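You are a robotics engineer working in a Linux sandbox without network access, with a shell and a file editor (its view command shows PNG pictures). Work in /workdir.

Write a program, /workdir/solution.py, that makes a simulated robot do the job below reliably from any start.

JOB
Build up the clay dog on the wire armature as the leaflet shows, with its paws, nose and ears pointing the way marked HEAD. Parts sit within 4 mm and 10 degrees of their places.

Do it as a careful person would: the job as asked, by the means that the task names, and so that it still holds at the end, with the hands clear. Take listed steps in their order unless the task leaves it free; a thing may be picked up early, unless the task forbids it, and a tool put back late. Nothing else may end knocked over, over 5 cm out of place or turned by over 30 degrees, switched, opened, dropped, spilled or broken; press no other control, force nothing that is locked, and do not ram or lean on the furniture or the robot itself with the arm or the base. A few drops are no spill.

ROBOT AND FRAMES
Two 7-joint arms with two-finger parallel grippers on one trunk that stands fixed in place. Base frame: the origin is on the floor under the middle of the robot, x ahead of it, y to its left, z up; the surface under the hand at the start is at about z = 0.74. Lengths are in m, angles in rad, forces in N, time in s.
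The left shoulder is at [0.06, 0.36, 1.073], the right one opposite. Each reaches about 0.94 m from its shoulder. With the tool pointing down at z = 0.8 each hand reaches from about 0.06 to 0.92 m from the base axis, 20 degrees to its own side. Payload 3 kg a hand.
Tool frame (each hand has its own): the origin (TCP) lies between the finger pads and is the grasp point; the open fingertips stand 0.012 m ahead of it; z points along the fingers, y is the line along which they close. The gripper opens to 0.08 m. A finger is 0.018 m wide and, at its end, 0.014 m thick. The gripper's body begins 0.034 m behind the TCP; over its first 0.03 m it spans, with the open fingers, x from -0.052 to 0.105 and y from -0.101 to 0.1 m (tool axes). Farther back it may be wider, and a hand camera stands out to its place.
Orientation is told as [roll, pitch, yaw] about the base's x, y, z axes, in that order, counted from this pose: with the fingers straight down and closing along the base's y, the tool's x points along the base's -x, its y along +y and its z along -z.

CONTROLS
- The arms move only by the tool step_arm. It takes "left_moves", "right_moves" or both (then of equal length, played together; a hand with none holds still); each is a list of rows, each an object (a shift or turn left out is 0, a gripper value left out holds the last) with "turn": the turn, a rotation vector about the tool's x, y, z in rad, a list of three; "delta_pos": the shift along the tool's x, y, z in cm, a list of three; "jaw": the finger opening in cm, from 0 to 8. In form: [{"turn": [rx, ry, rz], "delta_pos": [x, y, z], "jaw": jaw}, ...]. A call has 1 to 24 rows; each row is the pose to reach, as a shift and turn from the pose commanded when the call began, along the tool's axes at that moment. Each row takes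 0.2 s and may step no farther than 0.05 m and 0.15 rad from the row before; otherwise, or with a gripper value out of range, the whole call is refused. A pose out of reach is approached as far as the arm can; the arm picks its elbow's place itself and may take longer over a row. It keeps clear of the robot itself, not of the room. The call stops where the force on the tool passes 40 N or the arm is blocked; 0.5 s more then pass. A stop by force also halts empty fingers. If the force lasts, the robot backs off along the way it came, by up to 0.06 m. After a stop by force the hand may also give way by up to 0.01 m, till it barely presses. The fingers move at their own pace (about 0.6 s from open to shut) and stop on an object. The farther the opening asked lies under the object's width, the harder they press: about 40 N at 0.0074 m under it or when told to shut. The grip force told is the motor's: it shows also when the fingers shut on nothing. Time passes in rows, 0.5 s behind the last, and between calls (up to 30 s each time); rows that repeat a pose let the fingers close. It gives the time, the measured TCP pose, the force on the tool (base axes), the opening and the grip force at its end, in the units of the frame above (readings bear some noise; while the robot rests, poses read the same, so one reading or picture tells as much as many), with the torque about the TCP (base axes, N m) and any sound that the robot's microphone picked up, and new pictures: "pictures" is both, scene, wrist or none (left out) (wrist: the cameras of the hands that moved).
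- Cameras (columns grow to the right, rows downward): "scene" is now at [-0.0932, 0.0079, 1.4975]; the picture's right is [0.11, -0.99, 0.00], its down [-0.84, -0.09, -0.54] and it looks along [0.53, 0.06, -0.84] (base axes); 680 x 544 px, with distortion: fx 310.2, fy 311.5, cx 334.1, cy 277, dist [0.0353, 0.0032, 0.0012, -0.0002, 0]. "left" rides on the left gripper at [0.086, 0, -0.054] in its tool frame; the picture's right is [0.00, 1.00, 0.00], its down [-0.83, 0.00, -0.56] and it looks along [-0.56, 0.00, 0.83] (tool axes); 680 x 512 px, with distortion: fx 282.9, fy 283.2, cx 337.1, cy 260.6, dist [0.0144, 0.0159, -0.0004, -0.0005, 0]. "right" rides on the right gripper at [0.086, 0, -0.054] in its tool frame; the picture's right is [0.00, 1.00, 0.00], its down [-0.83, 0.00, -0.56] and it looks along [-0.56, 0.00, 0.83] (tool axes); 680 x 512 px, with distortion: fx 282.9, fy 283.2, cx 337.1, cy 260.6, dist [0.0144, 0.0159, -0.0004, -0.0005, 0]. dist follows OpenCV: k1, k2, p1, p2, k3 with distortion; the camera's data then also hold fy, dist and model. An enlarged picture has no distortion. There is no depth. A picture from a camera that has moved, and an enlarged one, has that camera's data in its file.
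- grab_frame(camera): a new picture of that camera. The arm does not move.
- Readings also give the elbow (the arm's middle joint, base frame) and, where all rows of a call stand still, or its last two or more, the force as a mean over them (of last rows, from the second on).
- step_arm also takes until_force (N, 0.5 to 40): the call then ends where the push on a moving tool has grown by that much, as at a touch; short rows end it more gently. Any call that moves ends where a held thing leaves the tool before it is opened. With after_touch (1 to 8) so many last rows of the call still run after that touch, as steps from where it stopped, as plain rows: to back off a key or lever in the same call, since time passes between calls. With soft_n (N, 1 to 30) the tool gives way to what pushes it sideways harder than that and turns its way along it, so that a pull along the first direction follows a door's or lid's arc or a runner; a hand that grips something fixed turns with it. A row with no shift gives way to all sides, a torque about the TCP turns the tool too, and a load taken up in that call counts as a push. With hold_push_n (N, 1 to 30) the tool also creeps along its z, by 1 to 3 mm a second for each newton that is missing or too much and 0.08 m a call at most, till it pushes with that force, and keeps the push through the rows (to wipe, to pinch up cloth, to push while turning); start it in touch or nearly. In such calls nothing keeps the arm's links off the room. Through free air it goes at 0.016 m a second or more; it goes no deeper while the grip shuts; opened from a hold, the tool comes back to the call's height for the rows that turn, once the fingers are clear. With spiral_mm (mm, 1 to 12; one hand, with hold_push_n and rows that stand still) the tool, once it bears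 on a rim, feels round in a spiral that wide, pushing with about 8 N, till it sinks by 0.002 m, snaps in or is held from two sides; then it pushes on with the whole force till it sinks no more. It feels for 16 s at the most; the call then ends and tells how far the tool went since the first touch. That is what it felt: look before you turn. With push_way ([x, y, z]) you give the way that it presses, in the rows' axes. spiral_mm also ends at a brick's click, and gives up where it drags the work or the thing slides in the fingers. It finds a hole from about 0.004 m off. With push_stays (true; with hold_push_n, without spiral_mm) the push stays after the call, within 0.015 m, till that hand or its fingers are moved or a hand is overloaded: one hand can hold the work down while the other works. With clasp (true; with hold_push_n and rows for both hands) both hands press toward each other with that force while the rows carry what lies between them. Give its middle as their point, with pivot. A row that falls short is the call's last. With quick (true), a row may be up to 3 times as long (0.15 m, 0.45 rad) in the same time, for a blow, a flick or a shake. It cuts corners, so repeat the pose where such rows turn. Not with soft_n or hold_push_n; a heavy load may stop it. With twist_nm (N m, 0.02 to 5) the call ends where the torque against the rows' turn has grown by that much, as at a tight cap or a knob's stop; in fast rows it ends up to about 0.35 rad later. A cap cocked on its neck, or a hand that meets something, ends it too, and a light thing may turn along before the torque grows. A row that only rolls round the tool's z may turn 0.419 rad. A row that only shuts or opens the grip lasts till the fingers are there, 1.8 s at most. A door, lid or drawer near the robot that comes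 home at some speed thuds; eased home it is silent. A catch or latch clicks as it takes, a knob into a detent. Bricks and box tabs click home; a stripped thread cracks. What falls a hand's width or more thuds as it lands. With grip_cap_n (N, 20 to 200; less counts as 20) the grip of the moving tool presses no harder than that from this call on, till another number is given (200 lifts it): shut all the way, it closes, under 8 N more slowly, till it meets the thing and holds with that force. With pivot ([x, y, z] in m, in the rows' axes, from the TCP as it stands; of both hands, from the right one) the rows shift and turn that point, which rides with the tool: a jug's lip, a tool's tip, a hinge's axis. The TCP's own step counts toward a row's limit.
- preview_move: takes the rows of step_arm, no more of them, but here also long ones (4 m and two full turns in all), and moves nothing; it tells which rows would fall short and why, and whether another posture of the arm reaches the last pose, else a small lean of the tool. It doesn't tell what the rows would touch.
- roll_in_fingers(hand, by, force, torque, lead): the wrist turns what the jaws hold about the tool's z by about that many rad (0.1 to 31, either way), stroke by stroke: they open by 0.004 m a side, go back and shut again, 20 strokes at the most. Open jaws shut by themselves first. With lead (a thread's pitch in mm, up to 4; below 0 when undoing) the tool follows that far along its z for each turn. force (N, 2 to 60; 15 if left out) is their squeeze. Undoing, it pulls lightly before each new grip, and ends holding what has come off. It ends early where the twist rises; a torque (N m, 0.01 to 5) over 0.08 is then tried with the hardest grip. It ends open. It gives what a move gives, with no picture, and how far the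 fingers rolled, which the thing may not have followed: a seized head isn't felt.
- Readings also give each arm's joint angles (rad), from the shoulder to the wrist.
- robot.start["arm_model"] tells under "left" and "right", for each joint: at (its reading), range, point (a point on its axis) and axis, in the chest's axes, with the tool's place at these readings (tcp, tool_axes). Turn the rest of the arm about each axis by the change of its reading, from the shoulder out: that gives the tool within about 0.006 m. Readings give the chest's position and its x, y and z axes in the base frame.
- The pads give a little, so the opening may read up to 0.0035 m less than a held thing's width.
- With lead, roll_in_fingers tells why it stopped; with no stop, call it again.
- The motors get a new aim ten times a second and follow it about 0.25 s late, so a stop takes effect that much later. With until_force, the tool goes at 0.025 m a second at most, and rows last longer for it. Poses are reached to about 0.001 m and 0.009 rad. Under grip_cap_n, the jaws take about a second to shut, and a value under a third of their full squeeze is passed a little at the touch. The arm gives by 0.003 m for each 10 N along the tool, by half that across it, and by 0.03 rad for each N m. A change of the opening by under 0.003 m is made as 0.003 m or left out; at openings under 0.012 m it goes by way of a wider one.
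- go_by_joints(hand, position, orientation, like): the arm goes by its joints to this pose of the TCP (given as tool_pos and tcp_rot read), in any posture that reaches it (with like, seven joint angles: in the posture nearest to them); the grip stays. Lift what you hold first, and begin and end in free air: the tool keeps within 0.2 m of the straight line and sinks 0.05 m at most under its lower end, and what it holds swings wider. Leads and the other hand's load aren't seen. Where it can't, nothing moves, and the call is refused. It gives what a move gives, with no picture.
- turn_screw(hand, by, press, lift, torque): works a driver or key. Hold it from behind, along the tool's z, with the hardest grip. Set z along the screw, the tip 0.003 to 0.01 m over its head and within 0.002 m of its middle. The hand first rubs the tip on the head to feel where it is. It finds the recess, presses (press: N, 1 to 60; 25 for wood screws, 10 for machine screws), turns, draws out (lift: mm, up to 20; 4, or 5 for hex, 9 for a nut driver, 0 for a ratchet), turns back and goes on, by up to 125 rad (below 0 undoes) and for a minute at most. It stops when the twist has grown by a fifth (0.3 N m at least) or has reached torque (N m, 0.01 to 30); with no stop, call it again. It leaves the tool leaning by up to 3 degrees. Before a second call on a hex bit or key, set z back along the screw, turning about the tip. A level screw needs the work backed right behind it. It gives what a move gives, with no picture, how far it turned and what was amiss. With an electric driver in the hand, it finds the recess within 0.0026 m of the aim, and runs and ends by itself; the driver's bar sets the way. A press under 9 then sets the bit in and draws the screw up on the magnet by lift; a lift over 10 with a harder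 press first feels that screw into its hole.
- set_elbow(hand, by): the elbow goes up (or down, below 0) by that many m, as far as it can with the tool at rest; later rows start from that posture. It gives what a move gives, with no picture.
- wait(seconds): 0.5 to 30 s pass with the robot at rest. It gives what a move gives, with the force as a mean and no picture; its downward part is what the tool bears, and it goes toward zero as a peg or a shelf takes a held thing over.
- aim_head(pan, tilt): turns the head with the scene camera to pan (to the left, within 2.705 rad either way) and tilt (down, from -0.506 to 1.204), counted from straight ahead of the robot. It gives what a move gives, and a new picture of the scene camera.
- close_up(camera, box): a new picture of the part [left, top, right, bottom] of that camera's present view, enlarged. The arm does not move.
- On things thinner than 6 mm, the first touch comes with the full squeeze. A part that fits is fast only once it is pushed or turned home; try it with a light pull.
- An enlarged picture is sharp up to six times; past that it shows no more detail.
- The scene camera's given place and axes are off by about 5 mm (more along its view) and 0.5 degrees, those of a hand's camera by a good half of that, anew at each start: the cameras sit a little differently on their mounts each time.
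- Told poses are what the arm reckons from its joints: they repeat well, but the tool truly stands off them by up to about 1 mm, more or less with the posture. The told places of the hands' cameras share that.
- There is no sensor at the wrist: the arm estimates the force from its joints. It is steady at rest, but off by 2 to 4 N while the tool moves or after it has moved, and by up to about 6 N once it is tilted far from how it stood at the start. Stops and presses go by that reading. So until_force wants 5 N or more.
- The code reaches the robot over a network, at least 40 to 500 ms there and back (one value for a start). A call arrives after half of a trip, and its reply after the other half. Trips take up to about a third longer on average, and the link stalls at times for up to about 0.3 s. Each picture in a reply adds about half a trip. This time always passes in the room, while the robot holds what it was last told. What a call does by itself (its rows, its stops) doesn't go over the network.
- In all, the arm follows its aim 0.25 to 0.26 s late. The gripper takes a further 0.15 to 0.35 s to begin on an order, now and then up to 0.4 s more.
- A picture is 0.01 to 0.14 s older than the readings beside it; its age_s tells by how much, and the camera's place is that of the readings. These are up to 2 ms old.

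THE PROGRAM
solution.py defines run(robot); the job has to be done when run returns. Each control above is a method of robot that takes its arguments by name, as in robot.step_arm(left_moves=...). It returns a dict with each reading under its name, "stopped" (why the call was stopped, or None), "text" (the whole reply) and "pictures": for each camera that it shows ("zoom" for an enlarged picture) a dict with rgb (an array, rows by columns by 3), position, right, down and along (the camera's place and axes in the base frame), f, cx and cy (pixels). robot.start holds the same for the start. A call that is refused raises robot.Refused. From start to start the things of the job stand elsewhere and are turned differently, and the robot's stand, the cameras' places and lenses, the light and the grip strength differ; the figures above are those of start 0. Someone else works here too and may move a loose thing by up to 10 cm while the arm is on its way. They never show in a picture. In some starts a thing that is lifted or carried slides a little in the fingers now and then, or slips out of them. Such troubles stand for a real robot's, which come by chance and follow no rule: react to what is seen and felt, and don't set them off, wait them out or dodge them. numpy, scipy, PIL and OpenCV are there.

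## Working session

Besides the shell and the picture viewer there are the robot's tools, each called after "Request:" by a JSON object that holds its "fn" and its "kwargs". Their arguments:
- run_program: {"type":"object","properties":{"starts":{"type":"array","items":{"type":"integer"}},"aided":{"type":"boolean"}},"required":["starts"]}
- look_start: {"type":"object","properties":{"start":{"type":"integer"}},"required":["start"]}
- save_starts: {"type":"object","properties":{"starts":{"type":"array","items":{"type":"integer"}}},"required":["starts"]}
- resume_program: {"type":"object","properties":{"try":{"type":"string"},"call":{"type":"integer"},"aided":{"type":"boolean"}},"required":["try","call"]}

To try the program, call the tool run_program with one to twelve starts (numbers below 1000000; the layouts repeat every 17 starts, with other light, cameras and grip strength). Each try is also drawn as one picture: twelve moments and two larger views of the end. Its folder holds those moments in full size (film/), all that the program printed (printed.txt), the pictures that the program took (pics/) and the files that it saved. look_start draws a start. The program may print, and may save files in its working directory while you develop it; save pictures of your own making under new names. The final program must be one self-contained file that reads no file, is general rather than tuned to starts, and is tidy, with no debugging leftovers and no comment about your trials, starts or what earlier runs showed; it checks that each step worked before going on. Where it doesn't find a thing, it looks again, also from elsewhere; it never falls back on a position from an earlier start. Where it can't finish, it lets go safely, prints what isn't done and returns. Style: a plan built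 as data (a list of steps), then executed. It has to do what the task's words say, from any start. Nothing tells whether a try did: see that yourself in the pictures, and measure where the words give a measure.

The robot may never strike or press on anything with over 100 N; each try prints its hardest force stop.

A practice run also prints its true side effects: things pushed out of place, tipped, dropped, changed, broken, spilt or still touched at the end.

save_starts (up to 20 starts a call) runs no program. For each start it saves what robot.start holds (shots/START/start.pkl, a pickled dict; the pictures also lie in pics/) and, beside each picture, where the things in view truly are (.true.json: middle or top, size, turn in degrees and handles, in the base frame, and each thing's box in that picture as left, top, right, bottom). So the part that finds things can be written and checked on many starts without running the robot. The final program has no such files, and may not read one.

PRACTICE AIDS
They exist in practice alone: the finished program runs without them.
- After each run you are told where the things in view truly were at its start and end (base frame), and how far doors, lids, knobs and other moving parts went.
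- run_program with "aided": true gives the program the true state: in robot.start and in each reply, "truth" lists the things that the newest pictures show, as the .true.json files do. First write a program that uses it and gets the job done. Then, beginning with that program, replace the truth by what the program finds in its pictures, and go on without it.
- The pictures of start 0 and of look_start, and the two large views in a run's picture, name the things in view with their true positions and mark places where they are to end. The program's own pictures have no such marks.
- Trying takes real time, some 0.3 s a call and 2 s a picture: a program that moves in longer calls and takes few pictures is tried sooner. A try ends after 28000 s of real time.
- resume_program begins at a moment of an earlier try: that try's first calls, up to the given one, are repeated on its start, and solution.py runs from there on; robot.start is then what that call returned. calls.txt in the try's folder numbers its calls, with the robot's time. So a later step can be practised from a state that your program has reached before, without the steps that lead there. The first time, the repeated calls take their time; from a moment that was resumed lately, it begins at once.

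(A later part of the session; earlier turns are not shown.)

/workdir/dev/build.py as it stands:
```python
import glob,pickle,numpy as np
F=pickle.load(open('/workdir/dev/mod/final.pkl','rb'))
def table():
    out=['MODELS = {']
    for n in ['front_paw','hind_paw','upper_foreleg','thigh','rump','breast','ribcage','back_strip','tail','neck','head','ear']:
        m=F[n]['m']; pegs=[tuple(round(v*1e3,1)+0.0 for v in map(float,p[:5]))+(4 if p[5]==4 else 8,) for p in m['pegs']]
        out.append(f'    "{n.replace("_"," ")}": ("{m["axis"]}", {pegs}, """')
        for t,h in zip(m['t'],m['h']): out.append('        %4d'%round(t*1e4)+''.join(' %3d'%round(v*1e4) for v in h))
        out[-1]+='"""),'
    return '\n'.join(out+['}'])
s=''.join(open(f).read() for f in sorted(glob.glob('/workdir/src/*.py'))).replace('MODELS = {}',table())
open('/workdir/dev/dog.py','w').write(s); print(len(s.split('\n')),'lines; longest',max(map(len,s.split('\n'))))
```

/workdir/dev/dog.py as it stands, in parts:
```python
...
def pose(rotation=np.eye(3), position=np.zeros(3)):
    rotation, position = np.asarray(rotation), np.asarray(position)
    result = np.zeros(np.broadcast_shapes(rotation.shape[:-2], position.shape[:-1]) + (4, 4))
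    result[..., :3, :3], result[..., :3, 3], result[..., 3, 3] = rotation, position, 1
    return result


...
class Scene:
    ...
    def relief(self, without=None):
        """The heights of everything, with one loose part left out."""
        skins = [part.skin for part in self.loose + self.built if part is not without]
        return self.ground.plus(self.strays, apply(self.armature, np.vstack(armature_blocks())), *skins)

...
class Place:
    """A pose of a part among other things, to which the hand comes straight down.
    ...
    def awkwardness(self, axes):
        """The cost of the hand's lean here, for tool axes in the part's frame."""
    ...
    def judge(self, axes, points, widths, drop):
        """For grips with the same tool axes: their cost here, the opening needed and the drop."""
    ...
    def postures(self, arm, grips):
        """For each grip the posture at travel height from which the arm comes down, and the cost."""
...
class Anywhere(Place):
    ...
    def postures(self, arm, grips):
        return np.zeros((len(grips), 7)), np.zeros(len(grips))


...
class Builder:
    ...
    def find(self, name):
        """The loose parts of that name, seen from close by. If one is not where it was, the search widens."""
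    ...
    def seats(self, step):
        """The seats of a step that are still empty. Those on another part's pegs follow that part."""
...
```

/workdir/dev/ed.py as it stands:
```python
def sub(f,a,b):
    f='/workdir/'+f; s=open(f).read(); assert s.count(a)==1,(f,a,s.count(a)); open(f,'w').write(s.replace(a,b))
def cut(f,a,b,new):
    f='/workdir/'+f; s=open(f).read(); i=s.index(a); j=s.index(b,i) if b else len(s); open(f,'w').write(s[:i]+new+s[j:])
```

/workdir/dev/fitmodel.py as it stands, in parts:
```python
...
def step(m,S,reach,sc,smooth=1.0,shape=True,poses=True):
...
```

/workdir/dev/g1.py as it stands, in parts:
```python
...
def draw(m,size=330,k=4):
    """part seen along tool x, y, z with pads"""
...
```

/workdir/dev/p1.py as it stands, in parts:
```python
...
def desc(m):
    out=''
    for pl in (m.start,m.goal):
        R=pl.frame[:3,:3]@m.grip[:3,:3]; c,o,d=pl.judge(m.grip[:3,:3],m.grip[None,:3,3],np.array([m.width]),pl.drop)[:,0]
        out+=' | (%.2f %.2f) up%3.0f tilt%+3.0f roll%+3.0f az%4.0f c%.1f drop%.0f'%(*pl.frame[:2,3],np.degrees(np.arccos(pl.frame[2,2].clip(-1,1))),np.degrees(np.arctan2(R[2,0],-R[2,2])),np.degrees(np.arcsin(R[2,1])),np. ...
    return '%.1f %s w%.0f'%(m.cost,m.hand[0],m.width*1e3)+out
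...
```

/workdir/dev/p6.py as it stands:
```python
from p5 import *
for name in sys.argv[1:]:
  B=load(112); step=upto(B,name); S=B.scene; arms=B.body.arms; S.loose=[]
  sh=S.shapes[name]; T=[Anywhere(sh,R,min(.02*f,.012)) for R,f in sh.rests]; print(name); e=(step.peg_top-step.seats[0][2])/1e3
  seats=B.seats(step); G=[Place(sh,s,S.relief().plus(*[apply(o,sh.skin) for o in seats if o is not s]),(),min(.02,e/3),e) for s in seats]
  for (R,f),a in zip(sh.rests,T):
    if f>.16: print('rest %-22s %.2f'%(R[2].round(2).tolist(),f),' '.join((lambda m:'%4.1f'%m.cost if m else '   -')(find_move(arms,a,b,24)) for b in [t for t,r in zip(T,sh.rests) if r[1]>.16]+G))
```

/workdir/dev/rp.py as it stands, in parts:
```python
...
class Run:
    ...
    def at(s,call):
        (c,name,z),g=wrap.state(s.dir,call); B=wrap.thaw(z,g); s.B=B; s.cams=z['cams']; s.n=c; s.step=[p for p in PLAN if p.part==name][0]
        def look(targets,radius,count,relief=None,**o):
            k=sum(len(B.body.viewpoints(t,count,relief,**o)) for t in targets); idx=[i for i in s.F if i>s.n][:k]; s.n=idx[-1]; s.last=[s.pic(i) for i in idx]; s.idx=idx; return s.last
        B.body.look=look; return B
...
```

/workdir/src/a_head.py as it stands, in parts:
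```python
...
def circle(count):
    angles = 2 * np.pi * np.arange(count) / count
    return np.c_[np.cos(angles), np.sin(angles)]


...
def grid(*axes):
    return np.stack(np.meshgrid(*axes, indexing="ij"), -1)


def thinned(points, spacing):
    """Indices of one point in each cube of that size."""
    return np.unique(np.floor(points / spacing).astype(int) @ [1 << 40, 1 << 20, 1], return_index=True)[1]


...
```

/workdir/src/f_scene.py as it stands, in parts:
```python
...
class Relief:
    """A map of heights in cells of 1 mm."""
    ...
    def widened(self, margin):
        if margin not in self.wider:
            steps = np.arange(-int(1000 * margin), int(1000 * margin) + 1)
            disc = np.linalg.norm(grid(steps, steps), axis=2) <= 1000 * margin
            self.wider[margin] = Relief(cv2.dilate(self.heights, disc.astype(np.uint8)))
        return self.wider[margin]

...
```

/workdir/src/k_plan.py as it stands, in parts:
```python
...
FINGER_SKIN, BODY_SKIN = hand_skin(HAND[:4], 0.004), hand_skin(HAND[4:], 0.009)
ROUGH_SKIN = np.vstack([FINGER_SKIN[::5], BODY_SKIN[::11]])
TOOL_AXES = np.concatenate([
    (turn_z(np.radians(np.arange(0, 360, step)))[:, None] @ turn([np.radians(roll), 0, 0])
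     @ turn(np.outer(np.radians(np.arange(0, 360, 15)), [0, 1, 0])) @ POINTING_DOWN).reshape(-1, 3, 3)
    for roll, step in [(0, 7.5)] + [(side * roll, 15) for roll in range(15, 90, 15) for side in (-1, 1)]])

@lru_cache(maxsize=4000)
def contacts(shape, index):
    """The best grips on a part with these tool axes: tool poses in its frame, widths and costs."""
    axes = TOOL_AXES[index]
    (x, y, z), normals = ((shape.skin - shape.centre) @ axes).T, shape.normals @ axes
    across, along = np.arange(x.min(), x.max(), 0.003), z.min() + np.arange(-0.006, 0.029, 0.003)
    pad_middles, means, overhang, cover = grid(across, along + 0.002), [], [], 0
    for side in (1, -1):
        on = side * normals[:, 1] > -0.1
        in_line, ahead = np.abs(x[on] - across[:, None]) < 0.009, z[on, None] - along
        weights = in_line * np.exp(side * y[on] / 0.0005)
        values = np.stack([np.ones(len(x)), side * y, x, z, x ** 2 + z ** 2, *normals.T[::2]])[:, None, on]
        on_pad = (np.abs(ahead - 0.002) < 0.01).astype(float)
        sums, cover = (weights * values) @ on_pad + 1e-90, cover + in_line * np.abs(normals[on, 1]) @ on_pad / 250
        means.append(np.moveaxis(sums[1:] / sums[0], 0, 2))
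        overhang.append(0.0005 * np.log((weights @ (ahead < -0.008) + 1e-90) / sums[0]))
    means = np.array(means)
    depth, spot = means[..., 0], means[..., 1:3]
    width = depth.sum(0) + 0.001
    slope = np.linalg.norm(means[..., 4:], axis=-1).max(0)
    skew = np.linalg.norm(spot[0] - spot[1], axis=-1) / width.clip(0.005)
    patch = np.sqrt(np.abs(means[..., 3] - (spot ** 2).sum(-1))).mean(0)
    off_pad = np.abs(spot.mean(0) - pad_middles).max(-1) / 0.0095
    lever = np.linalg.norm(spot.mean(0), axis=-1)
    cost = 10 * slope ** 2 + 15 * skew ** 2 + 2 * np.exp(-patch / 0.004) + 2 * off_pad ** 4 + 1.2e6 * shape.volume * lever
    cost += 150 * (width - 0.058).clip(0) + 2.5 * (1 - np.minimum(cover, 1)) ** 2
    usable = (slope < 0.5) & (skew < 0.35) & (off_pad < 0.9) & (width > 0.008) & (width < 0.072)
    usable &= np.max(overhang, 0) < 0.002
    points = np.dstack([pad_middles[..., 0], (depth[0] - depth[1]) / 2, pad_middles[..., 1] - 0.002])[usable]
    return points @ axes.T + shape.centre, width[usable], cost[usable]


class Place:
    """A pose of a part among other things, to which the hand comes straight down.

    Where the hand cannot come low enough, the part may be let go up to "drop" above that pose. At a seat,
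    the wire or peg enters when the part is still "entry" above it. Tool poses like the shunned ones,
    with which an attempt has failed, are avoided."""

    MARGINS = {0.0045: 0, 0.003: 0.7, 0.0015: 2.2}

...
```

```bash
cd /workdir/dev; export OMP_NUM_THREADS=1 OPENBLAS_NUM_THREADS=1; python3 g3.py | tail -50; cat ed.py
```

```text
0 112  208 front paw     w16 dw -0.8 wedge 0.00 0.00 rot 0.00 skew 0.05 nmax 0.04 nnet 0.02 patch 3.8 tq0.3  1deg 1.2mm 
8 131  731 upper foreleg w31 dw -1.6 wedge 0.00 0.01 rot 0.07 skew 0.04 nmax 0.07 nnet 0.05 patch 3.3 tq0.3  1deg 0.9mm 
16 127  577 upper foreleg w31 dw -1.5 wedge 0.00 0.02 rot 0.07 skew 0.04 nmax 0.06 nnet 0.05 patch 3.2 tq0.3  2deg 1.9mm 
24 122  421 hind paw      w15 dw +0.7 wedge 0.02 0.02 rot 0.06 skew 0.16 nmax 0.05 nnet 0.03 patch 7.3 tq0.0  1deg 0.7mm 
32 112 1056 tail          w11 dw -0.1 wedge 0.01 0.06 rot 0.05 skew 0.11 nmax 0.09 nnet 0.06 patch 4.5 tq0.1  0deg 0.4mm 
37 122  689 hind paw      w25 dw -1.0 wedge 0.00 0.02 rot 0.10 skew 0.15 nmax 0.10 nnet 0.07 patch 3.9 tq0.3  6deg 1.2mm 
40 119  268 front paw     w17 dw -0.5 wedge 0.00 0.00 rot 0.13 skew 0.12 nmax 0.09 nnet 0.05 patch 3.8 tq0.3  1deg 1.2mm 
48 122 1044 rump          w56 dw -0.2 wedge 0.06 0.07 rot 0.02 skew 0.04 nmax 0.09 nnet 0.04 patch 5.3 tq0.5  1deg 1.3mm 
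56 127  431 hind paw      w25 dw -1.1 wedge 0.02 0.04 rot 0.12 skew 0.17 nmax 0.10 nnet 0.07 patch 3.8 tq0.3  1deg 1.8mm 
64 122  356 hind paw      w25 dw -1.0 wedge 0.03 0.06 rot 0.11 skew 0.16 nmax 0.10 nnet 0.06 patch 3.8 tq0.3  3deg 2.1mm 
72 127  785 thigh         w41 dw -1.5 wedge 0.04 0.06 rot 0.15 skew 0.12 nmax 0.19 nnet 0.06 patch 2.6 tq0.5  1deg 0.6mm 
79 108 1013 breast        w50 dw +1.0 wedge 0.09 0.13 rot 0.04 skew 0.03 nmax 0.14 nnet 0.12 patch 5.1 tq0.4  1deg 0.4mm 
80 112  812 rump          w55 dw -0.4 wedge 0.07 0.12 rot 0.07 skew 0.06 nmax 0.09 nnet 0.09 patch 5.2 tq1.0  0deg 1.2mm 
81 131 1003 breast        w50 dw +1.0 wedge 0.09 0.14 rot 0.03 skew 0.03 nmax 0.15 nnet 0.12 patch 5.1 tq0.4  1deg 0.5mm 
82 119  987 thigh         w41 dw -1.4 wedge 0.07 0.07 rot 0.12 skew 0.08 nmax 0.19 nnet 0.07 patch 2.5 tq0.5  1deg 2.1mm 
83 112 1257 ear           w15 dw -1.2 wedge 0.04 0.18 rot 0.05 skew 0.04 nmax 0.10 nnet 0.09 patch 3.5 tq0.0  2deg 1.2mm 
84 112 1405 ear           w15 dw -1.3 wedge 0.11 0.14 rot 0.03 skew 0.05 nmax 0.11 nnet 0.10 patch 3.5 tq0.0  2deg 0.6mm 
85 122 1622 ear           w16 dw -1.2 wedge 0.08 0.11 rot 0.09 skew 0.14 nmax 0.04 nnet 0.03 patch 3.8 tq0.0  3deg 0.3mm 
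86 131  875 thigh         w41 dw -1.5 wedge 0.07 0.07 rot 0.16 skew 0.13 nmax 0.19 nnet 0.05 patch 2.7 tq0.4  1deg 0.4mm 
87 108 1139 ribcage       w69 dw -0.8 wedge 0.11 0.11 rot 0.08 skew 0.08 nmax 0.15 nnet 0.15 patch 5.6 tq1.2  1deg 0.7mm 
88 112  874 breast        w51 dw -0.2 wedge 0.11 0.12 rot 0.09 skew 0.07 nmax 0.17 nnet 0.11 patch 5.2 tq0.5  0deg 1.0mm 
89 119 1225 ribcage       w46 dw +1.5 wedge 0.12 0.16 rot 0.04 skew 0.01 nmax 0.17 nnet 0.17 patch 4.6 tq1.6  1deg 2.6mm 
90 122 1237 back strip    w28 dw -2.3 wedge 0.01 0.18 rot 0.15 skew 0.24 nmax 0.12 nnet 0.09 patch 4.3 tq0.3  8deg 4.6mm 
91 122  465 hind paw      w25 dw -1.2 wedge 0.03 0.15 rot 0.17 skew 0.18 nmax 0.21 nnet 0.11 patch 3.7 tq0.3 - LOST
92 119 1290 back strip    w27 dw -1.4 wedge 0.05 0.23 rot 0.07 skew 0.08 nmax 0.08 nnet 0.07 patch 5.8 tq0.1  1deg 1.8mm 
93 124  782 thigh         w41 dw -2.7 wedge 0.06 0.08 rot 0.21 skew 0.19 nmax 0.20 nnet 0.07 patch 2.9 tq0.4  8deg 5.0mm 
94 108  548 hind paw      w25 dw -1.2 wedge 0.03 0.16 rot 0.16 skew 0.17 nmax 0.22 nnet 0.11 patch 3.6 tq0.3  1deg 1.2mm 
95 112  996 back strip    w28 dw -1.9 wedge 0.06 0.20 rot 0.10 skew 0.13 nmax 0.16 nnet 0.13 patch 3.7 tq0.3  6deg 1.4mm 
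96 108  890 thigh         w41 dw -1.5 wedge 0.07 0.11 rot 0.19 skew 0.15 nmax 0.17 nnet 0.08 patch 2.5 tq0.5  1deg 0.6mm 
97 131  667 upper foreleg w21 dw -0.7 wedge 0.15 0.15 rot 0.08 skew 0.08 nmax 0.21 nnet 0.16 patch 5.5 tq0.1  4deg 2.1mm 
98 108 1183 ribcage       w67 dw -0.3 wedge 0.10 0.22 rot 0.07 skew 0.08 nmax 0.15 nnet 0.13 patch 4.9 tq1.4  0deg 0.9mm 
99 108 1228 ribcage       w60 dw +0.0 wedge 0.11 0.14 rot 0.16 skew 0.12 nmax 0.28 nnet 0.19 patch 4.3 tq0.5  1deg 0.5mm LOST
100 131  608 upper foreleg w21 dw -0.7 wedge 0.20 0.16 rot 0.09 skew 0.08 nmax 0.22 nnet 0.15 patch 5.5 tq0.1  1deg 1.3mm 
101 119 1418 neck          w37 dw -5.0 wedge 0.08 0.19 rot 0.19 skew 0.15 nmax 0.22 nnet 0.04 patch 2.2 tq1.0 - LOST
102 127  914 breast        w49 dw +0.8 wedge 0.20 0.18 rot 0.09 skew 0.09 nmax 0.22 nnet 0.17 patch 5.6 tq1.2  1deg 0.6mm LOST
103 119 1116 breast        w49 dw +0.4 wedge 0.21 0.18 rot 0.08 skew 0.08 nmax 0.21 nnet 0.17 patch 5.6 tq1.2  1deg 0.5mm 
104 124  268 front paw     w18 dw -2.3 wedge 0.12 0.20 rot 0.16 skew 0.16 nmax 0.21 nnet 0.06 patch 2.5 tq0.3 14deg 11.5mm 
105 108 1074 ribcage       w47 dw -3.1 wedge 0.13 0.17 rot 0.19 skew 0.23 nmax 0.28 nnet 0.15 patch 5.1 tq2.6 - LOST
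106 131  527 hind paw      w16 dw -0.9 wedge 0.10 0.29 rot 0.15 skew 0.21 nmax 0.19 nnet 0.13 patch 3.1 tq0.4  0deg 1.2mm 
107 131  417 hind paw      w25 dw -1.3 wedge 0.13 0.26 rot 0.18 skew 0.16 nmax 0.23 nnet 0.17 patch 3.7 tq0.3  2deg 0.7mm 
108 119 1601 neck          w38 dw -6.1 wedge 0.15 0.19 rot 0.24 skew 0.20 nmax 0.27 nnet 0.08 patch 2.4 tq0.9 - LOST
109 122  644 hind paw      w24 dw -1.0 wedge 0.11 0.26 rot 0.23 skew 0.22 nmax 0.18 nnet 0.12 patch 3.5 tq0.3  0deg 0.9mm 
110 122 1283 back strip    w24 dw -1.5 wedge 0.11 0.42 rot 0.08 skew 0.02 nmax 0.15 nnet 0.14 patch 3.5 tq1.1 12deg 8.3mm 
111 122  980 thigh         w28 dw -3.0 wedge 0.22 0.26 rot 0.22 skew 0.19 nmax 0.44 nnet 0.23 patch 3.4 tq0.5  7deg 3.1mm 
112 124 1046 thigh         w17 dw-17.1 wedge 0.32 0.33 rot 0.11 skew 0.16 nmax 0.38 nnet 0.29 patch 4.7 tq0.3 - 
113 124 1018 thigh         w16 dw -2.7 wedge 0.22 0.39 rot 0.20 skew 0.23 nmax 0.35 nnet 0.26 patch 2.7 tq0.6 - LOST
114 124  846 thigh         w31 dw-31.4 wedge 0.39 0.40 rot 0.20 skew 0.14 nmax 0.39 nnet 0.32 patch 2.5 tq0.2 - 
115 122 1559 ear           w14 dw -1.4 wedge 0.43 0.57 rot 0.10 skew 0.06 nmax 0.46 nnet 0.40 patch 2.0 tq0.0  5deg 1.1mm 
def sub(f,a,b):
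    f='/workdir/'+f; s=open(f).read(); assert s.count(a)==1,(f,a,s.count(a)); open(f,'w').write(s.replace(a,b))
def cut(f,a,b,new):
    f='/workdir/'+f; s=open(f).read(); i=s.index(a); j=s.index(b,i) if b else len(s); open(f,'w').write(s[:i]+new+s[j:])
```

```bash
cd /workdir/dev; export OMP_NUM_THREADS=1 OPENBLAS_NUM_THREADS=1; cp -r ../src ../src_015; (time python3 p6.py neck thigh ear "back strip" > /tmp/p6_old.txt) 2>&1 | grep real
python3 - <<'E'
from ed import *
cut('src/k_plan.py','@lru_cache(maxsize=4000)','class Place:','''@lru_cache(maxsize=4000)
def contacts(shape, index):
    """The best grips on a part with these tool axes: tool poses in its frame, widths and costs.

    A grip is good if the part gets no narrower between the pads when it slides or twists."""
    axes = TOOL_AXES[index]
    (x, y, z), normals = ((shape.skin - shape.centre) @ axes).T, shape.normals @ axes
    across, along = np.arange(x.min() - 0.006, x.max() + 0.006, 0.003), z.min() + np.arange(-0.012, 0.035, 0.003)
    pad_middles, means, overhang, cover = grid(across, along + 0.002), [], [], 0
    for side in (1, -1):
        on = side * normals[:, 1] > -0.1
        in_line, ahead = np.abs(x[on] - across[:, None]) < 0.009, z[on, None] - along
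        weights = in_line * np.exp(side * y[on] / 0.0005)
        twisted = np.exp(side * TWIST * circle(6) @ [x, z] / 0.0005)
        values = np.vstack([np.ones(len(x)), side * y, x, z, x ** 2 + z ** 2, *normals.T[::2], twisted])[:, on]
        on_pad = (np.abs(ahead - 0.002) < 0.01).astype(float)
        sums = np.stack([weights @ (value[:, None] * on_pad) for value in values], 2)
        cover = cover + in_line * np.abs(normals[on, 1]) @ on_pad / 250
        means.append(sums[..., 1:] / (sums[..., :1] + 1e-90))
        overhang.append(0.0005 * np.log((weights @ (ahead < -0.008) + 1e-90) / (sums[..., 0] + 1e-90)))
    means = np.array(means)
    depth, spot = means[..., 0], means[..., 1:3]
    width = (depth.sum(0) + 0.001).clip(0.001)
    slope = np.linalg.norm(means[..., 4:6], axis=-1).max(0)
    twist = (TWIST / 2 - 0.0005 * np.log(means[..., 6:] + 1e-90).sum(0).min(-1) / width / TWIST).clip(0, 1)
    wedges = [(width - cv2.erode(width, disc(cells))) / (0.006 * cells) for cells in (1, 2)]
    patch = np.sqrt(np.abs(means[..., 3] - (spot ** 2).sum(-1))).mean(0)
    off_pad = np.abs(spot.mean(0) - pad_middles).max(-1) / 0.0095
    lever = np.linalg.norm(spot.mean(0), axis=-1)
    cost = 10 * slope ** 2 + 60 * twist ** 2 + 20 * np.sum(np.square(wedges), 0) + 2 * np.exp(-patch / 0.004)
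    cost += 1.5 * off_pad ** 4 + 2.5 * (1 - np.minimum(cover, 1)) ** 2
    cost += 1.2e6 * shape.volume * lever + 150 * (width - 0.058).clip(0)
    usable = (slope < 0.5) & (twist < 0.3) & (off_pad < 0.9) & (width > 0.008) & (width < 0.072)
    usable &= np.max(overhang, 0) < 0.002
    points = np.dstack([pad_middles[..., 0], (depth[0] - depth[1]) / 2, pad_middles[..., 1] - 0.002])[usable]
    return points @ axes.T + shape.centre, width[usable], cost[usable]


''')
sub('src/k_plan.py','''ROUGH_SKIN = np''','''TWIST = 0.15
ROUGH_SKIN = np''')
sub('src/f_scene.py','''            steps = np.arange(-int(1000 * margin), int(1000 * margin) + 1)
            disc = np.linalg.norm(grid(steps, steps), axis=2) <= 1000 * margin
            self.wider[margin] = Relief(cv2.dilate(self.heights, disc.astype(np.uint8)))
''','''            self.wider[margin] = Relief(cv2.dilate(self.heights, disc(1000 * margin)))
''')
sub('src/a_head.py','''def thinned(''','''def disc(radius):
    steps = np.arange(-int(radius), int(radius) + 1)
    return (np.linalg.norm(grid(steps, steps), axis=2) <= radius).astype(np.uint8)


def thinned(''')
E
python3 build.py; (time python3 p6.py neck thigh ear "back strip" > /tmp/p6_new.txt) 2>&1 | grep real; cat /tmp/p6_old.txt /tmp/p6_new.txt
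```

```text
real	0m34.990s
1777 lines; longest 161
real	0m35.566s
neck
rest [-0.75, -0.66, 0.05]   0.28  1.7  3.5  3.5    -    -  3.9
rest [0.0, 0.0, 1.0]        0.68  3.5  1.0  5.7  5.5  6.5  1.0
rest [0.25, -0.96, -0.12]   0.79  3.5  5.9  1.5    -  3.8  5.1
rest [0.19, 0.98, -0.1]     0.79    -  5.5    -  1.6  3.8  6.1
rest [0.97, 0.0, -0.26]     0.61    -  6.4  3.8  3.8  0.6  4.2
thigh
rest [-0.25, -0.95, 0.18]   0.79  1.5    -  8.7  3.9    -  2.4  7.4  4.3
rest [-0.26, 0.96, 0.14]    0.79    -  1.2  7.4  4.0  2.3    -  4.9  7.6
rest [0.0, 0.0, -1.0]       0.51  8.3  7.8  1.0    -  7.5  8.7    -    -
rest [0.0, 0.0, 1.0]        0.17  3.9  4.0    -  0.8  4.2  4.5  2.9  2.9
rest [0.17, 0.98, 0.11]     0.22    -  2.2  7.4  4.2  1.5    -  5.9  8.6
rest [0.33, -0.94, 0.09]    0.30  2.4    -  8.2  4.5    -  1.7  8.2  5.4
ear
rest [-0.9, -0.23, -0.37]   0.79  1.4    -    -    -    -    -    -
rest [-0.47, -0.84, -0.27]  0.79 12.7  1.6    -    -    -    -  5.9
rest [0.0, 0.0, 1.0]        0.57    -    -  1.2    -    -  1.7  1.5
rest [0.5, -0.86, -0.09]    0.51    -    -    -  1.6    -    -  8.6
rest [0.5, 0.86, -0.13]     0.79    -    -    -    -  1.7 11.4    -
back strip
rest [0.01, -0.09, -1.0]    0.79  2.0    -    -
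rest [-0.01, -0.0, 1.0]     0.79    -  1.0  1.0
neck
rest [-0.75, -0.66, 0.05]   0.28  2.6  4.4  4.5    -    -  5.0
rest [0.0, 0.0, 1.0]        0.68  4.4  0.7  7.6  6.9  7.4  0.8
rest [0.25, -0.96, -0.12]   0.79  4.5  7.4  1.8    -  4.7  6.0
rest [0.19, 0.98, -0.1]     0.79    -  7.0    -  1.8  4.8  6.4
rest [0.97, 0.0, -0.26]     0.61    -  7.1  4.7  4.8  0.6  4.1
thigh
rest [-0.25, -0.95, 0.18]   0.79  2.1    - 14.4  5.8    -  3.1  9.5  6.2
rest [-0.26, 0.96, 0.14]    0.79    -  1.6 12.2  5.5  3.1    -  6.4  8.6
rest [0.0, 0.0, -1.0]       0.51 12.7 12.5  0.9    - 16.7 12.4    -    -
rest [0.0, 0.0, 1.0]        0.17  5.8  5.5    -  0.8  6.2  7.1  4.0  3.9
rest [0.17, 0.98, 0.11]     0.22    -  3.1 14.2  6.5  2.6    -  7.9 11.3
rest [0.33, -0.94, 0.09]    0.30  3.5    - 11.9  7.1    -  2.7 13.6 10.6
ear
rest [-0.9, -0.23, -0.37]   0.79  1.3    -    -    -    -    -    -
rest [-0.47, -0.84, -0.27]  0.79    -  1.4    -    -    -    -  7.1
rest [0.0, 0.0, 1.0]        0.57    -    -  1.3    -    -  1.6  1.4
rest [0.5, -0.86, -0.09]    0.51    -    -    -  1.9    -    - 12.7
rest [0.5, 0.86, -0.13]     0.79    -    -    -    -  1.7 17.4    -
back strip
rest [0.01, -0.09, -1.0]    0.79  2.4    -    -
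rest [-0.01, -0.0, 1.0]     0.79    -  1.1  1.1
```

```bash
cd /workdir/dev; export OMP_NUM_THREADS=1 OPENBLAS_NUM_THREADS=1; cat g1.py; grep -n "neck" ../runs/015_start119/log.txt | cut -c1-230; grep "thigh" ../runs/015_start124/log.txt | cut -c1-230
```

```text
from rp import *
def draw(m,size=330,k=4):
    """part seen along tool x, y, z with pads"""
    sh=m.start.shape; P=apply(inverse(m.grip),sh.skin); N=sh.normals@m.grip[:3,:3]; out=[]
    for ax,(a,b) in ((1,(0,2)),(0,(1,2)),(2,(1,0))):
        im=np.zeros((size,size,3),np.uint8); f=lambda p:tuple((np.array([p[a],p[b]])*1e3*k+size/2).astype(int))
        for i in np.argsort(-P[:,ax]):
            inpad=abs(P[i,0])<.009 and -.008<P[i,2]<.012; g=int(60+190*abs(N[i,ax])); cv2.circle(im,f(P[i]),4,(g//3,g*2//3,g) if not inpad else (g//3,g,g//3),-1)
        for lo,hi in hand_boxes(m.width)[:4]: cv2.rectangle(im,f(lo),f(hi),(255,255,255),1)
        out.append(im)
    return np.hstack(out)
def feat(m):
    sh=m.start.shape; P=apply(inverse(m.grip),sh.skin); N=sh.normals@m.grip[:3,:3]; on=(abs(P[:,0])<.009)&(P[:,2]>-.008)&(P[:,2]<.012); s=''
    for side in (1,-1):
        y=side*P[on,1]; w=np.exp((y-y.max())/.0005); w/=w.sum(); s+=' spot %s n %s'%((w@P[on]*1e3).round(1).tolist(),(w@N[on]).round(2).tolist())
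    return s
if __name__=='__main__':
  ims=[]
  for a in sys.argv[1:]:
    run,call=a.split(':'); R=Run(run); B=R.at(int(call)); m=B.choose(R.step,B.find(R.step.part)); print(a,wrap.desc(m)[:90],feat(m),[(t['centre'],t['tilt']) for t in R.truth(R.n,R.step.part)],m.start.frame[2,:3].round(2).tolist(),flush=True); ims.append(draw(m))
  cv2.imwrite('/workdir/v/a.png',np.vstack(ims))
138:1402 2533s c131 ATTEMPT neck
139:1418 2560s c133 move neck seat 6.1 l w37 | (0.589 0.394) up 95 tilt+50 roll +0 az  99 c0.0 drop0 | (0.499 0.062) up  0 tilt-45 roll +0 az-173 c0.0 drop0
143:1439 2602s c133 ATTEMPT neck
144:1601 2820s c149 move neck stage 6.5 l w38 | (0.389 -0.007) up 95 tilt+50 roll +2 az-139 c0.0 drop0 | (0.357 0.418) up  0 tilt-45 roll +0 az-137 c0.0 drop0
149:1622 2873s c149 ATTEMPT neck
150:1988 3352s c167 PRINT Stopped, as the neck was not found. Not done: neck, head, ear.
713 1253s c67 ATTEMPT thigh
745 1301s c69 move thigh seat 6.8 l w41 | (0.416 -0.202) up 82 tilt+52 roll -4 az-175 c0.0 drop0 | (0.535 0.031) up  0 tilt-30 roll +0 az   7 c0.0 drop0
749 1312s c69 ATTEMPT thigh
782 1360s c71 move thigh seat 7.0 l w41 | (0.416 -0.202) up 82 tilt-22 roll +4 az   5 c0.0 drop0 | (0.535 0.031) up  0 tilt+60 roll +0 az-173 c0.0 drop0
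801 1398s c71 measure thigh left [2.2, 7.2, -3.6, -4.9, 0.7, -0.3] 0.93
830 1448s c72 inspect thigh [0.1, 0.0, -0.2, -1.2, -0.0, 0.5] 0.74
830 1448s c72 ATTEMPT thigh
846 1471s c77 move thigh stage 5.6 r w31 | (0.760 -0.146) up180 tilt-15 roll -0 az   4 c0.0 drop0 | (0.396 0.235) up180 tilt-15 roll +0 az   4 c0.0 drop0
856 1496s c77 PRINT Trying again, as the fingers missed the thigh.
856 1496s c77 ATTEMPT thigh
1018 1712s c97 move thigh stage 10.9 l w16 | (0.780 -0.141) up179 tilt-30 roll -1 az  -1 c0.0 drop0 | (0.390 0.229) up180 tilt-30 roll +0 az 179 c0.0 drop0
1030 1746s c97 PRINT Trying again, as the thigh slipped.
1030 1746s c97 ATTEMPT thigh
1046 1769s c108 move thigh stage 8.8 l w17 | (0.782 -0.149) up179 tilt+60 roll +1 az-170 c0.0 drop0 | (0.379 -0.431) up 83 tilt-37 roll -7 az -43 c0.0 drop0
1056 1799s c108 PRINT Trying again, as the fingers missed the thigh.
1056 1799s c108 ATTEMPT thigh
1470 2351s c134 PRINT Stopped, as the thigh was not found. Not done: thigh, rump, breast, ribcage, back strip, tail, neck, head, ear.
```

```bash
cd /workdir/dev; export OMP_NUM_THREADS=1 OPENBLAS_NUM_THREADS=1; timeout 550 python3 g1.py 119:1402 124:713 124:830
```

```text
119:1402 7.3 l w40 | (0.589 0.394) up 95 tilt+50 roll +7 az  99 c0.0 drop0 | (0.499 0.062) up  0 ti  spot [1.0, 19.3, 10.3] n [0.01, 0.93, -0.28] spot [-4.3, -19.3, 7.3] n [0.05, -0.96, -0.05] [([0.589, 0.425, 0.755], 94)] [0.13, -0.99, -0.08]
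124:713 8.1 l w40 | (0.416 -0.202) up 82 tilt+52 roll -4 az-175 c0.0 drop0 | (0.535 0.031) up  0 t  spot [-5.0, 19.6, 9.1] n [0.08, 0.94, -0.17] spot [-3.2, -19.6, 6.1] n [0.15, -0.93, 0.13] [([0.76, -0.149, 0.765], 180), ([0.392, -0.208, 0.75], 82)] [-0.2, 0.97, 0.13]
124:830 12.3 r w25 | (0.760 -0.146) up180 tilt+60 roll+15 az 169 c0.0 drop0 | (0.567 -0.449) up180  spot [-7.3, 12.2, 2.6] n [0.21, 0.93, -0.05] spot [-6.4, -12.2, 2.0] n [0.21, -0.92, -0.02] [([0.76, -0.149, 0.765], 180), ([0.535, 0.035, 0.847], 0)] [0.0, -0.0, -1.0]
```

View /workdir/v/a.png

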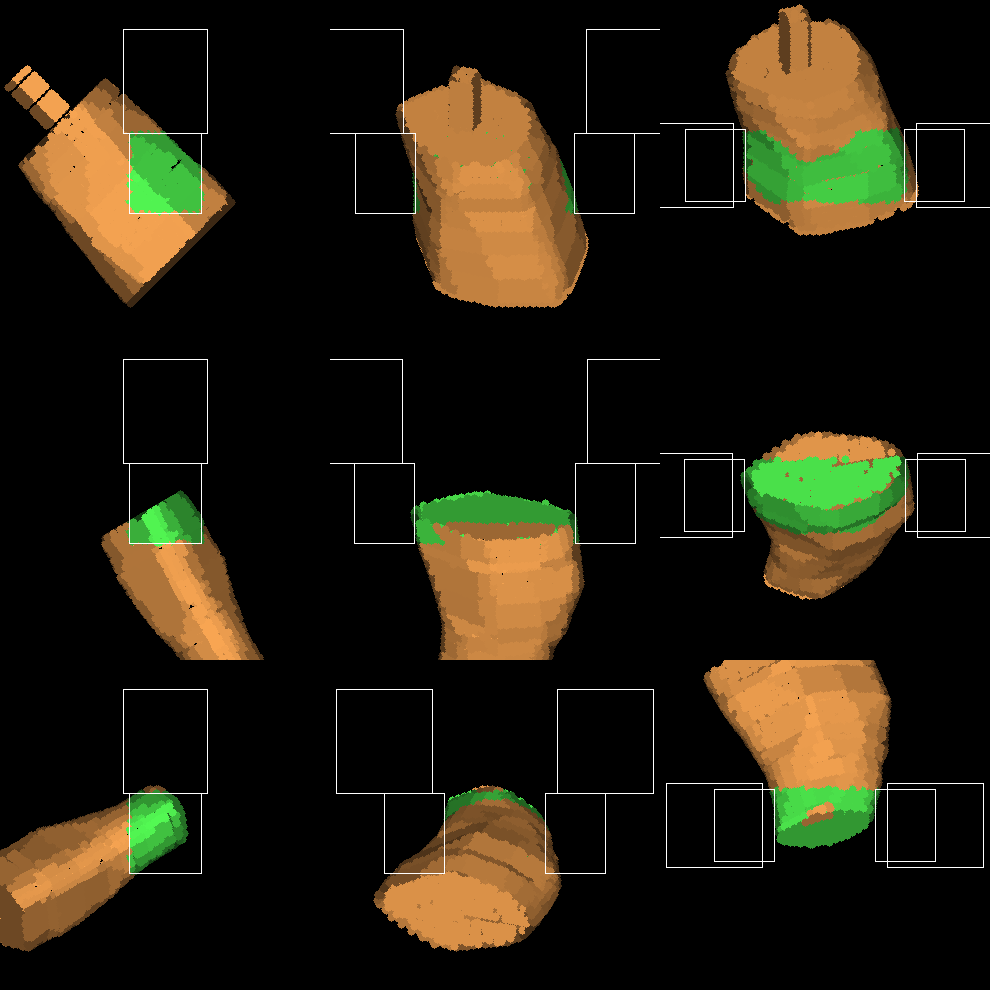

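```bash
cd /workdir/dev; export OMP_NUM_THREADS=1 OPENBLAS_NUM_THREADS=1; cat > g4.py <<'E'
from g1 import *
def cands(B,start,goal,n=14,lim=12):
    arms=B.body.arms; leans=start.awkwardness(TOOL_AXES)+goal.awkwardness(TOOL_AXES); out=[]
    for i in np.flatnonzero(leans<lim):
        ax=TOOL_AXES[i]; P,W,C=contacts(start.shape,i); k=np.argsort(C)[:60]
        if not len(k): continue
        P,W,C=P[k],W[k],C[k]; a,o,_=start.judge(ax,P,W,0); b=goal.judge(ax,P,W,goal.drop)[0]; t=C+a+b; j=t.argmin()
        if t[j]<lim: out.append((C[j],i,pose(ax,P[j]),W[j],o[j],a[j],b[j],leans[i]))
    out.sort(key=lambda r:r[0]); out=out[:n]; G=np.array([r[2] for r in out]); ms=[]
    S={h:(start.postures(a,G)[1],goal.postures(a,G)[1]) for h,a in arms.items()}
    for k,(c,i,g,w,o,a,b,l) in enumerate(out):
        m=Move(c+a+b+l,g,w,o,start,goal,'left'); ms.append(m)
        print('grip %.1f lean %.1f'%(c,l),' '.join('%s %.1f %.1f'%(h[0],s[0][k],s[1][k]) for h,s in S.items()),re.sub(r'\(.*?\) ','',wrap.desc(m)))
    return ms
def places(B,step,parts):
    sh=B.shapes[step.part]; e=(step.peg_top-step.seats[0][2])/1e3
    return [Place(sh,p.frame,B.scene.relief(p)) for p in parts],[Place(sh,s,B.scene.relief(),(),min(.02,e/3),e) for s in B.seats(step)]
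if __name__=='__main__':
    run,call=sys.argv[1].split(':'); R=Run(run); B=R.at(int(call)); S,G=places(B,R.step,B.find(R.step.part))
    ms=cands(B,S[int(sys.argv[2])],G[0]); cv2.imwrite('/workdir/v/a.png',np.vstack([draw(m,250,3) for m in ms[:4]]))
E
timeout 550 python3 g4.py 119:1402 0
```

```text
grip 2.3 lean 3.8 l 0.5 inf r inf inf 6.1 l w35 | up 95 tilt-33 roll +8 az -95 c0.0 drop0 | up  0 tilt+60 roll-15 az  -0 c0.0 drop0
grip 2.4 lean 3.8 l 0.5 inf r inf inf 8.4 l w35 | up 95 tilt+33 roll -8 az  85 c0.0 drop0 | up  0 tilt-60 roll+15 az 180 c2.2 drop0
grip 2.6 lean 3.7 l 0.5 0.5 r inf inf 6.3 l w35 | up 95 tilt+48 roll -8 az  85 c0.0 drop0 | up  0 tilt-45 roll+15 az 180 c0.0 drop0
grip 2.6 lean 3.7 l 0.4 inf r inf inf 6.3 l w35 | up 95 tilt+36 roll +6 az  84 c0.0 drop0 | up  0 tilt-60 roll+15 az-165 c0.0 drop0
grip 2.7 lean 3.7 l 0.6 0.5 r inf inf 7.1 l w35 | up 95 tilt+51 roll +6 az  84 c0.0 drop0 | up  0 tilt-45 roll+15 az-165 c0.7 drop0
grip 3.1 lean 3.3 l 0.7 0.4 r inf inf 6.5 l w40 | up 95 tilt+50 roll+15 az  98 c0.0 drop0 | up  0 tilt-45 roll +0 az-158 c0.0 drop0
grip 3.4 lean 2.4 l 0.5 inf r inf inf 6.5 l w40 | up 95 tilt+35 roll +7 az  99 c0.0 drop0 | up  0 tilt-60 roll +0 az-165 c0.7 drop3
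grip 3.9 lean 2.3 l 0.6 0.4 r inf inf 6.2 l w40 | up 95 tilt+50 roll +7 az  99 c0.0 drop0 | up  0 tilt-45 roll +0 az-165 c0.0 drop0
grip 4.1 lean 3.5 l 0.3 inf r inf inf 7.6 l w40 | up 95 tilt-35 roll-15 az -82 c0.0 drop0 | up  0 tilt+60 roll +0 az  22 c0.0 drop0
grip 4.3 lean 3.5 l 0.5 inf r inf inf 7.7 l w40 | up 95 tilt+35 roll+15 az  98 c0.0 drop0 | up  0 tilt-60 roll +0 az-158 c0.0 drop0
grip 4.6 lean 2.4 l 0.4 inf r inf inf 7.0 l w40 | up 95 tilt-35 roll -7 az -81 c0.0 drop0 | up  0 tilt+60 roll +0 az  15 c0.0 drop0
grip 5.4 lean 1.9 l 0.6 0.5 r inf 0.5 7.3 l w37 | up 95 tilt+50 roll +0 az  99 c0.0 drop0 | up  0 tilt-45 roll +0 az-173 c0.0 drop0
grip 5.7 lean 2.0 l 0.5 inf r inf inf 7.8 l w37 | up 95 tilt+35 roll +0 az  99 c0.0 drop0 | up  0 tilt-60 roll +0 az-173 c0.0 drop0
grip 6.5 lean 2.4 l 0.7 inf r inf inf 8.8 l w37 | up 95 tilt+35 roll -7 az 100 c0.0 drop0 | up  0 tilt-60 roll +0 az 180 c0.0 drop0
```

View /workdir/v/a.png

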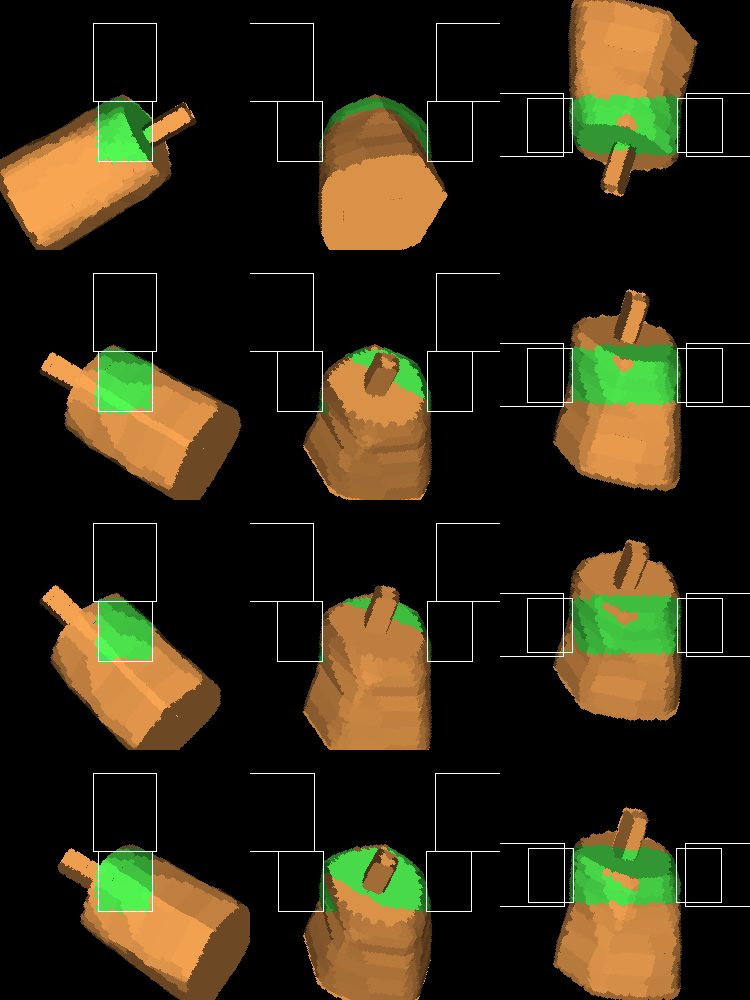

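```bash
cd /workdir/runs; grep -h " inspect " 015_*/log.txt 014_*/log.txt | sed -E 's/.* inspect (.*) \[.*\] (.*)/\1:\2/' | sort | awk -F: '{a[$1]=a[$1]" "$2} END{for(k in a) print k":"a[k]}'; grep -E "STOP|PRINT" 015_*/log.txt 014_*/log.txt | grep -v "force" | cut -c1-170 | head -60
```

```text
tail: 0.67 0.7 0.82
hind paw: 0.61 0.63 0.64 0.64 0.64 0.65 0.67 0.67 0.67 0.68 0.68 0.7 0.71 0.72 0.74
ear: 0.61 0.73 0.79 0.81 0.83 0.83 0.85
ribcage: 0.57 0.58 0.59 0.71
upper foreleg: 0.72 0.74 0.75 0.75 0.77 0.78 0.79 0.79 0.79 0.81 0.81 0.81 0.82 0.82 0.83
front paw: 0.62 0.62 0.65 0.67 0.67 0.67 0.67 0.68 0.69 0.69 0.69 0.7 0.7 0.71 0.72 0.72 0.73 0.73 0.74 0.75
rump: 0.61 0.65 0.66 0.67 0.67 0.67
breast: 0.67 0.67 0.67 0.68 0.7
neck: 0.51 0.8
head: 0.65 0.76
back strip: 0.23 0.33 0.35 0.62
thigh: 0.65 0.67 0.7 0.71 0.72 0.72 0.74 0.74 0.75 0.75 0.75 0.78 0.78
015_start119/log.txt:236 386s c24 PRINT Trying again, as the front paw sits badly in the fingers.
015_start119/log.txt:296 502s c32 PRINT Trying again, as the front paw sits badly in the fingers.
015_start119/log.txt:1436 2598s c133   STOP go_by_joints stopped (left hand): the held thing left the tool; the commanded pose is now the measured one THUD
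015_start119/log.txt:1439 2602s c133 PRINT Trying again, as the left arm was stopped on its way: stopped (left hand): the held thing left the tool; the commanded pose is 
015_start119/log.txt:1619 2869s c149   STOP go_by_joints stopped (left hand): the held thing left the tool; the commanded pose is now the measured one THUD
015_start119/log.txt:1620 2870s c149   STOP step_arm None THUD
015_start119/log.txt:1622 2873s c149 PRINT Trying again, as the left arm was stopped on its way: stopped (left hand): the held thing left the tool; the commanded pose is 
015_start119/log.txt:1988 3352s c167 PRINT Stopped, as the neck was not found. Not done: neck, head, ear.
015_start122/log.txt:479 807s c54   STOP go_by_joints stopped (right hand): the held thing left the tool; the commanded pose is now the measured one THUD
015_start122/log.txt:482 811s c54 PRINT Trying again, as the right arm was stopped on its way: stopped (right hand): the held thing left the tool; the commanded pose is n
015_start122/log.txt:1267 2130s c107 PRINT Trying again, as the back strip sits badly in the fingers.
015_start122/log.txt:1670 2801s c127 PRINT The dog is built.
015_start124/log.txt:749 1312s c69 PRINT Trying again, as the left hand did not get there: out of reach.
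015_start124/log.txt:856 1496s c77 PRINT Trying again, as the fingers missed the thigh.
015_start124/log.txt:1026 1739s c97   STOP step_arm stopped in row 3 (left hand): the held thing left the tool; the commanded pose is now the measured one 
015_start124/log.txt:1030 1746s c97 PRINT Trying again, as the thigh slipped.
015_start124/log.txt:1056 1799s c108 PRINT Trying again, as the fingers missed the thigh.
015_start124/log.txt:1470 2351s c134 PRINT Stopped, as the thigh was not found. Not done: thigh, rump, breast, ribcage, back strip, tail, neck, head, ear.
015_start127/log.txt:301 529s c29 PRINT Trying again, as the front paw sits badly in the fingers.
015_start127/log.txt:948 1744s c69   STOP step_arm stopped in row 1 (left hand): the held thing left the tool; the commanded pose is now the measured one 
015_start127/log.txt:952 1750s c69 PRINT Trying again, as the left hand did not get there: stopped in row 1 (left hand): the held thing left the tool; the commanded pose 
015_start127/log.txt:1317 2251s c93 PRINT Stopped, as the breast was not found. Not done: breast, ribcage, back strip, tail, neck, head, ear.
015_start130/log.txt:714 1103s c84 PRINT Stopped, as the hind paw was not found. Not done: hind paw, upper foreleg, thigh, rump, breast, ribcage, back strip, tail, neck, 
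015_start131/log.txt:385 666s c41 PRINT Trying again, as the hind paw sits badly in the fingers.
015_start131/log.txt:635 1119s c64 PRINT Trying again, as the upper foreleg sits badly in the fingers.
015_start131/log.txt:1180 2082s c96 PRINT Trying again, as the back strip is not seen on its seat.
015_start131/log.txt:1510 2512s c116 PRINT Stopped, as the back strip was not found. Not done: back strip, tail, neck, head, ear.
014_start108/log.txt:215 328s c24 PRINT Trying again, as the left arm found no way.
014_start108/log.txt:275 446s c36 PRINT Trying again, as the front paw sits badly in the fingers.
014_start108/log.txt:371 623s c48 PRINT Trying again, as the right hand did not get there: out of reach.
014_start108/log.txt:390 658s c51 PRINT Trying again, as the left hand did not get there: out of reach.
014_start108/log.txt:409 693s c53 PRINT Trying again, as the right hand did not get there: out of reach.
014_start108/log.txt:1084 1900s c112   STOP step_arm stopped in row 5 (right hand): the held thing left the tool; the commanded pose is now the measured one THUD
014_start108/log.txt:1088 1906s c112 PRINT Trying again, as the ribcage slipped.
014_start108/log.txt:1253 2236s c176   STOP step_arm stopped in row 3 (left hand): the held thing left the tool; the commanded pose is now the measured one 
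014_start108/log.txt:1275 2286s c186 PRINT Trying again, as the right hand did not get there: out of reach.
014_start108/log.txt:1295 2328s c193 PRINT Trying again, as the right hand did not get there: out of reach.
014_start108/log.txt:1340 2421s c209 PRINT Stopped, as the ribcage could not be put on. Not done: ribcage, back strip, tail, neck, head, ear.
014_start112/log.txt:1322 2439s c89   STOP step_arm stopped in row 2 (left hand): the arm was blocked (forearm on something outside); the commanded pose is now th 
014_start112/log.txt:1322 2439s c89 PRINT Trying again, as the left hand did not get there: stopped in row 2 (left hand): the arm was blocked (forearm on something outsid
014_start112/log.txt:1344 2479s c90   STOP step_arm stopped in row 2 (left hand): the arm was blocked (forearm on something outside); the commanded pose is now th 
014_start112/log.txt:1344 2479s c90 PRINT Trying again, as the left hand did not get there: stopped in row 2 (left hand): the arm was blocked (forearm on something outsid
014_start112/log.txt:1366 2520s c92   STOP step_arm stopped in row 2 (left hand): the arm was blocked (forearm on something outside); the commanded pose is now th 
014_start112/log.txt:1366 2520s c92 PRINT Trying again, as the left hand did not get there: stopped in row 2 (left hand): the arm was blocked (forearm on something outsid
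014_start112/log.txt:1388 2566s c96   STOP step_arm stopped in row 3 (left hand): the arm was blocked (forearm on something outside); the commanded pose is now th 
014_start112/log.txt:1388 2566s c96 PRINT Trying again, as the left hand did not get there: stopped in row 3 (left hand): the arm was blocked (forearm on something outsid
014_start112/log.txt:1583 2921s c106 PRINT The dog is built.
```

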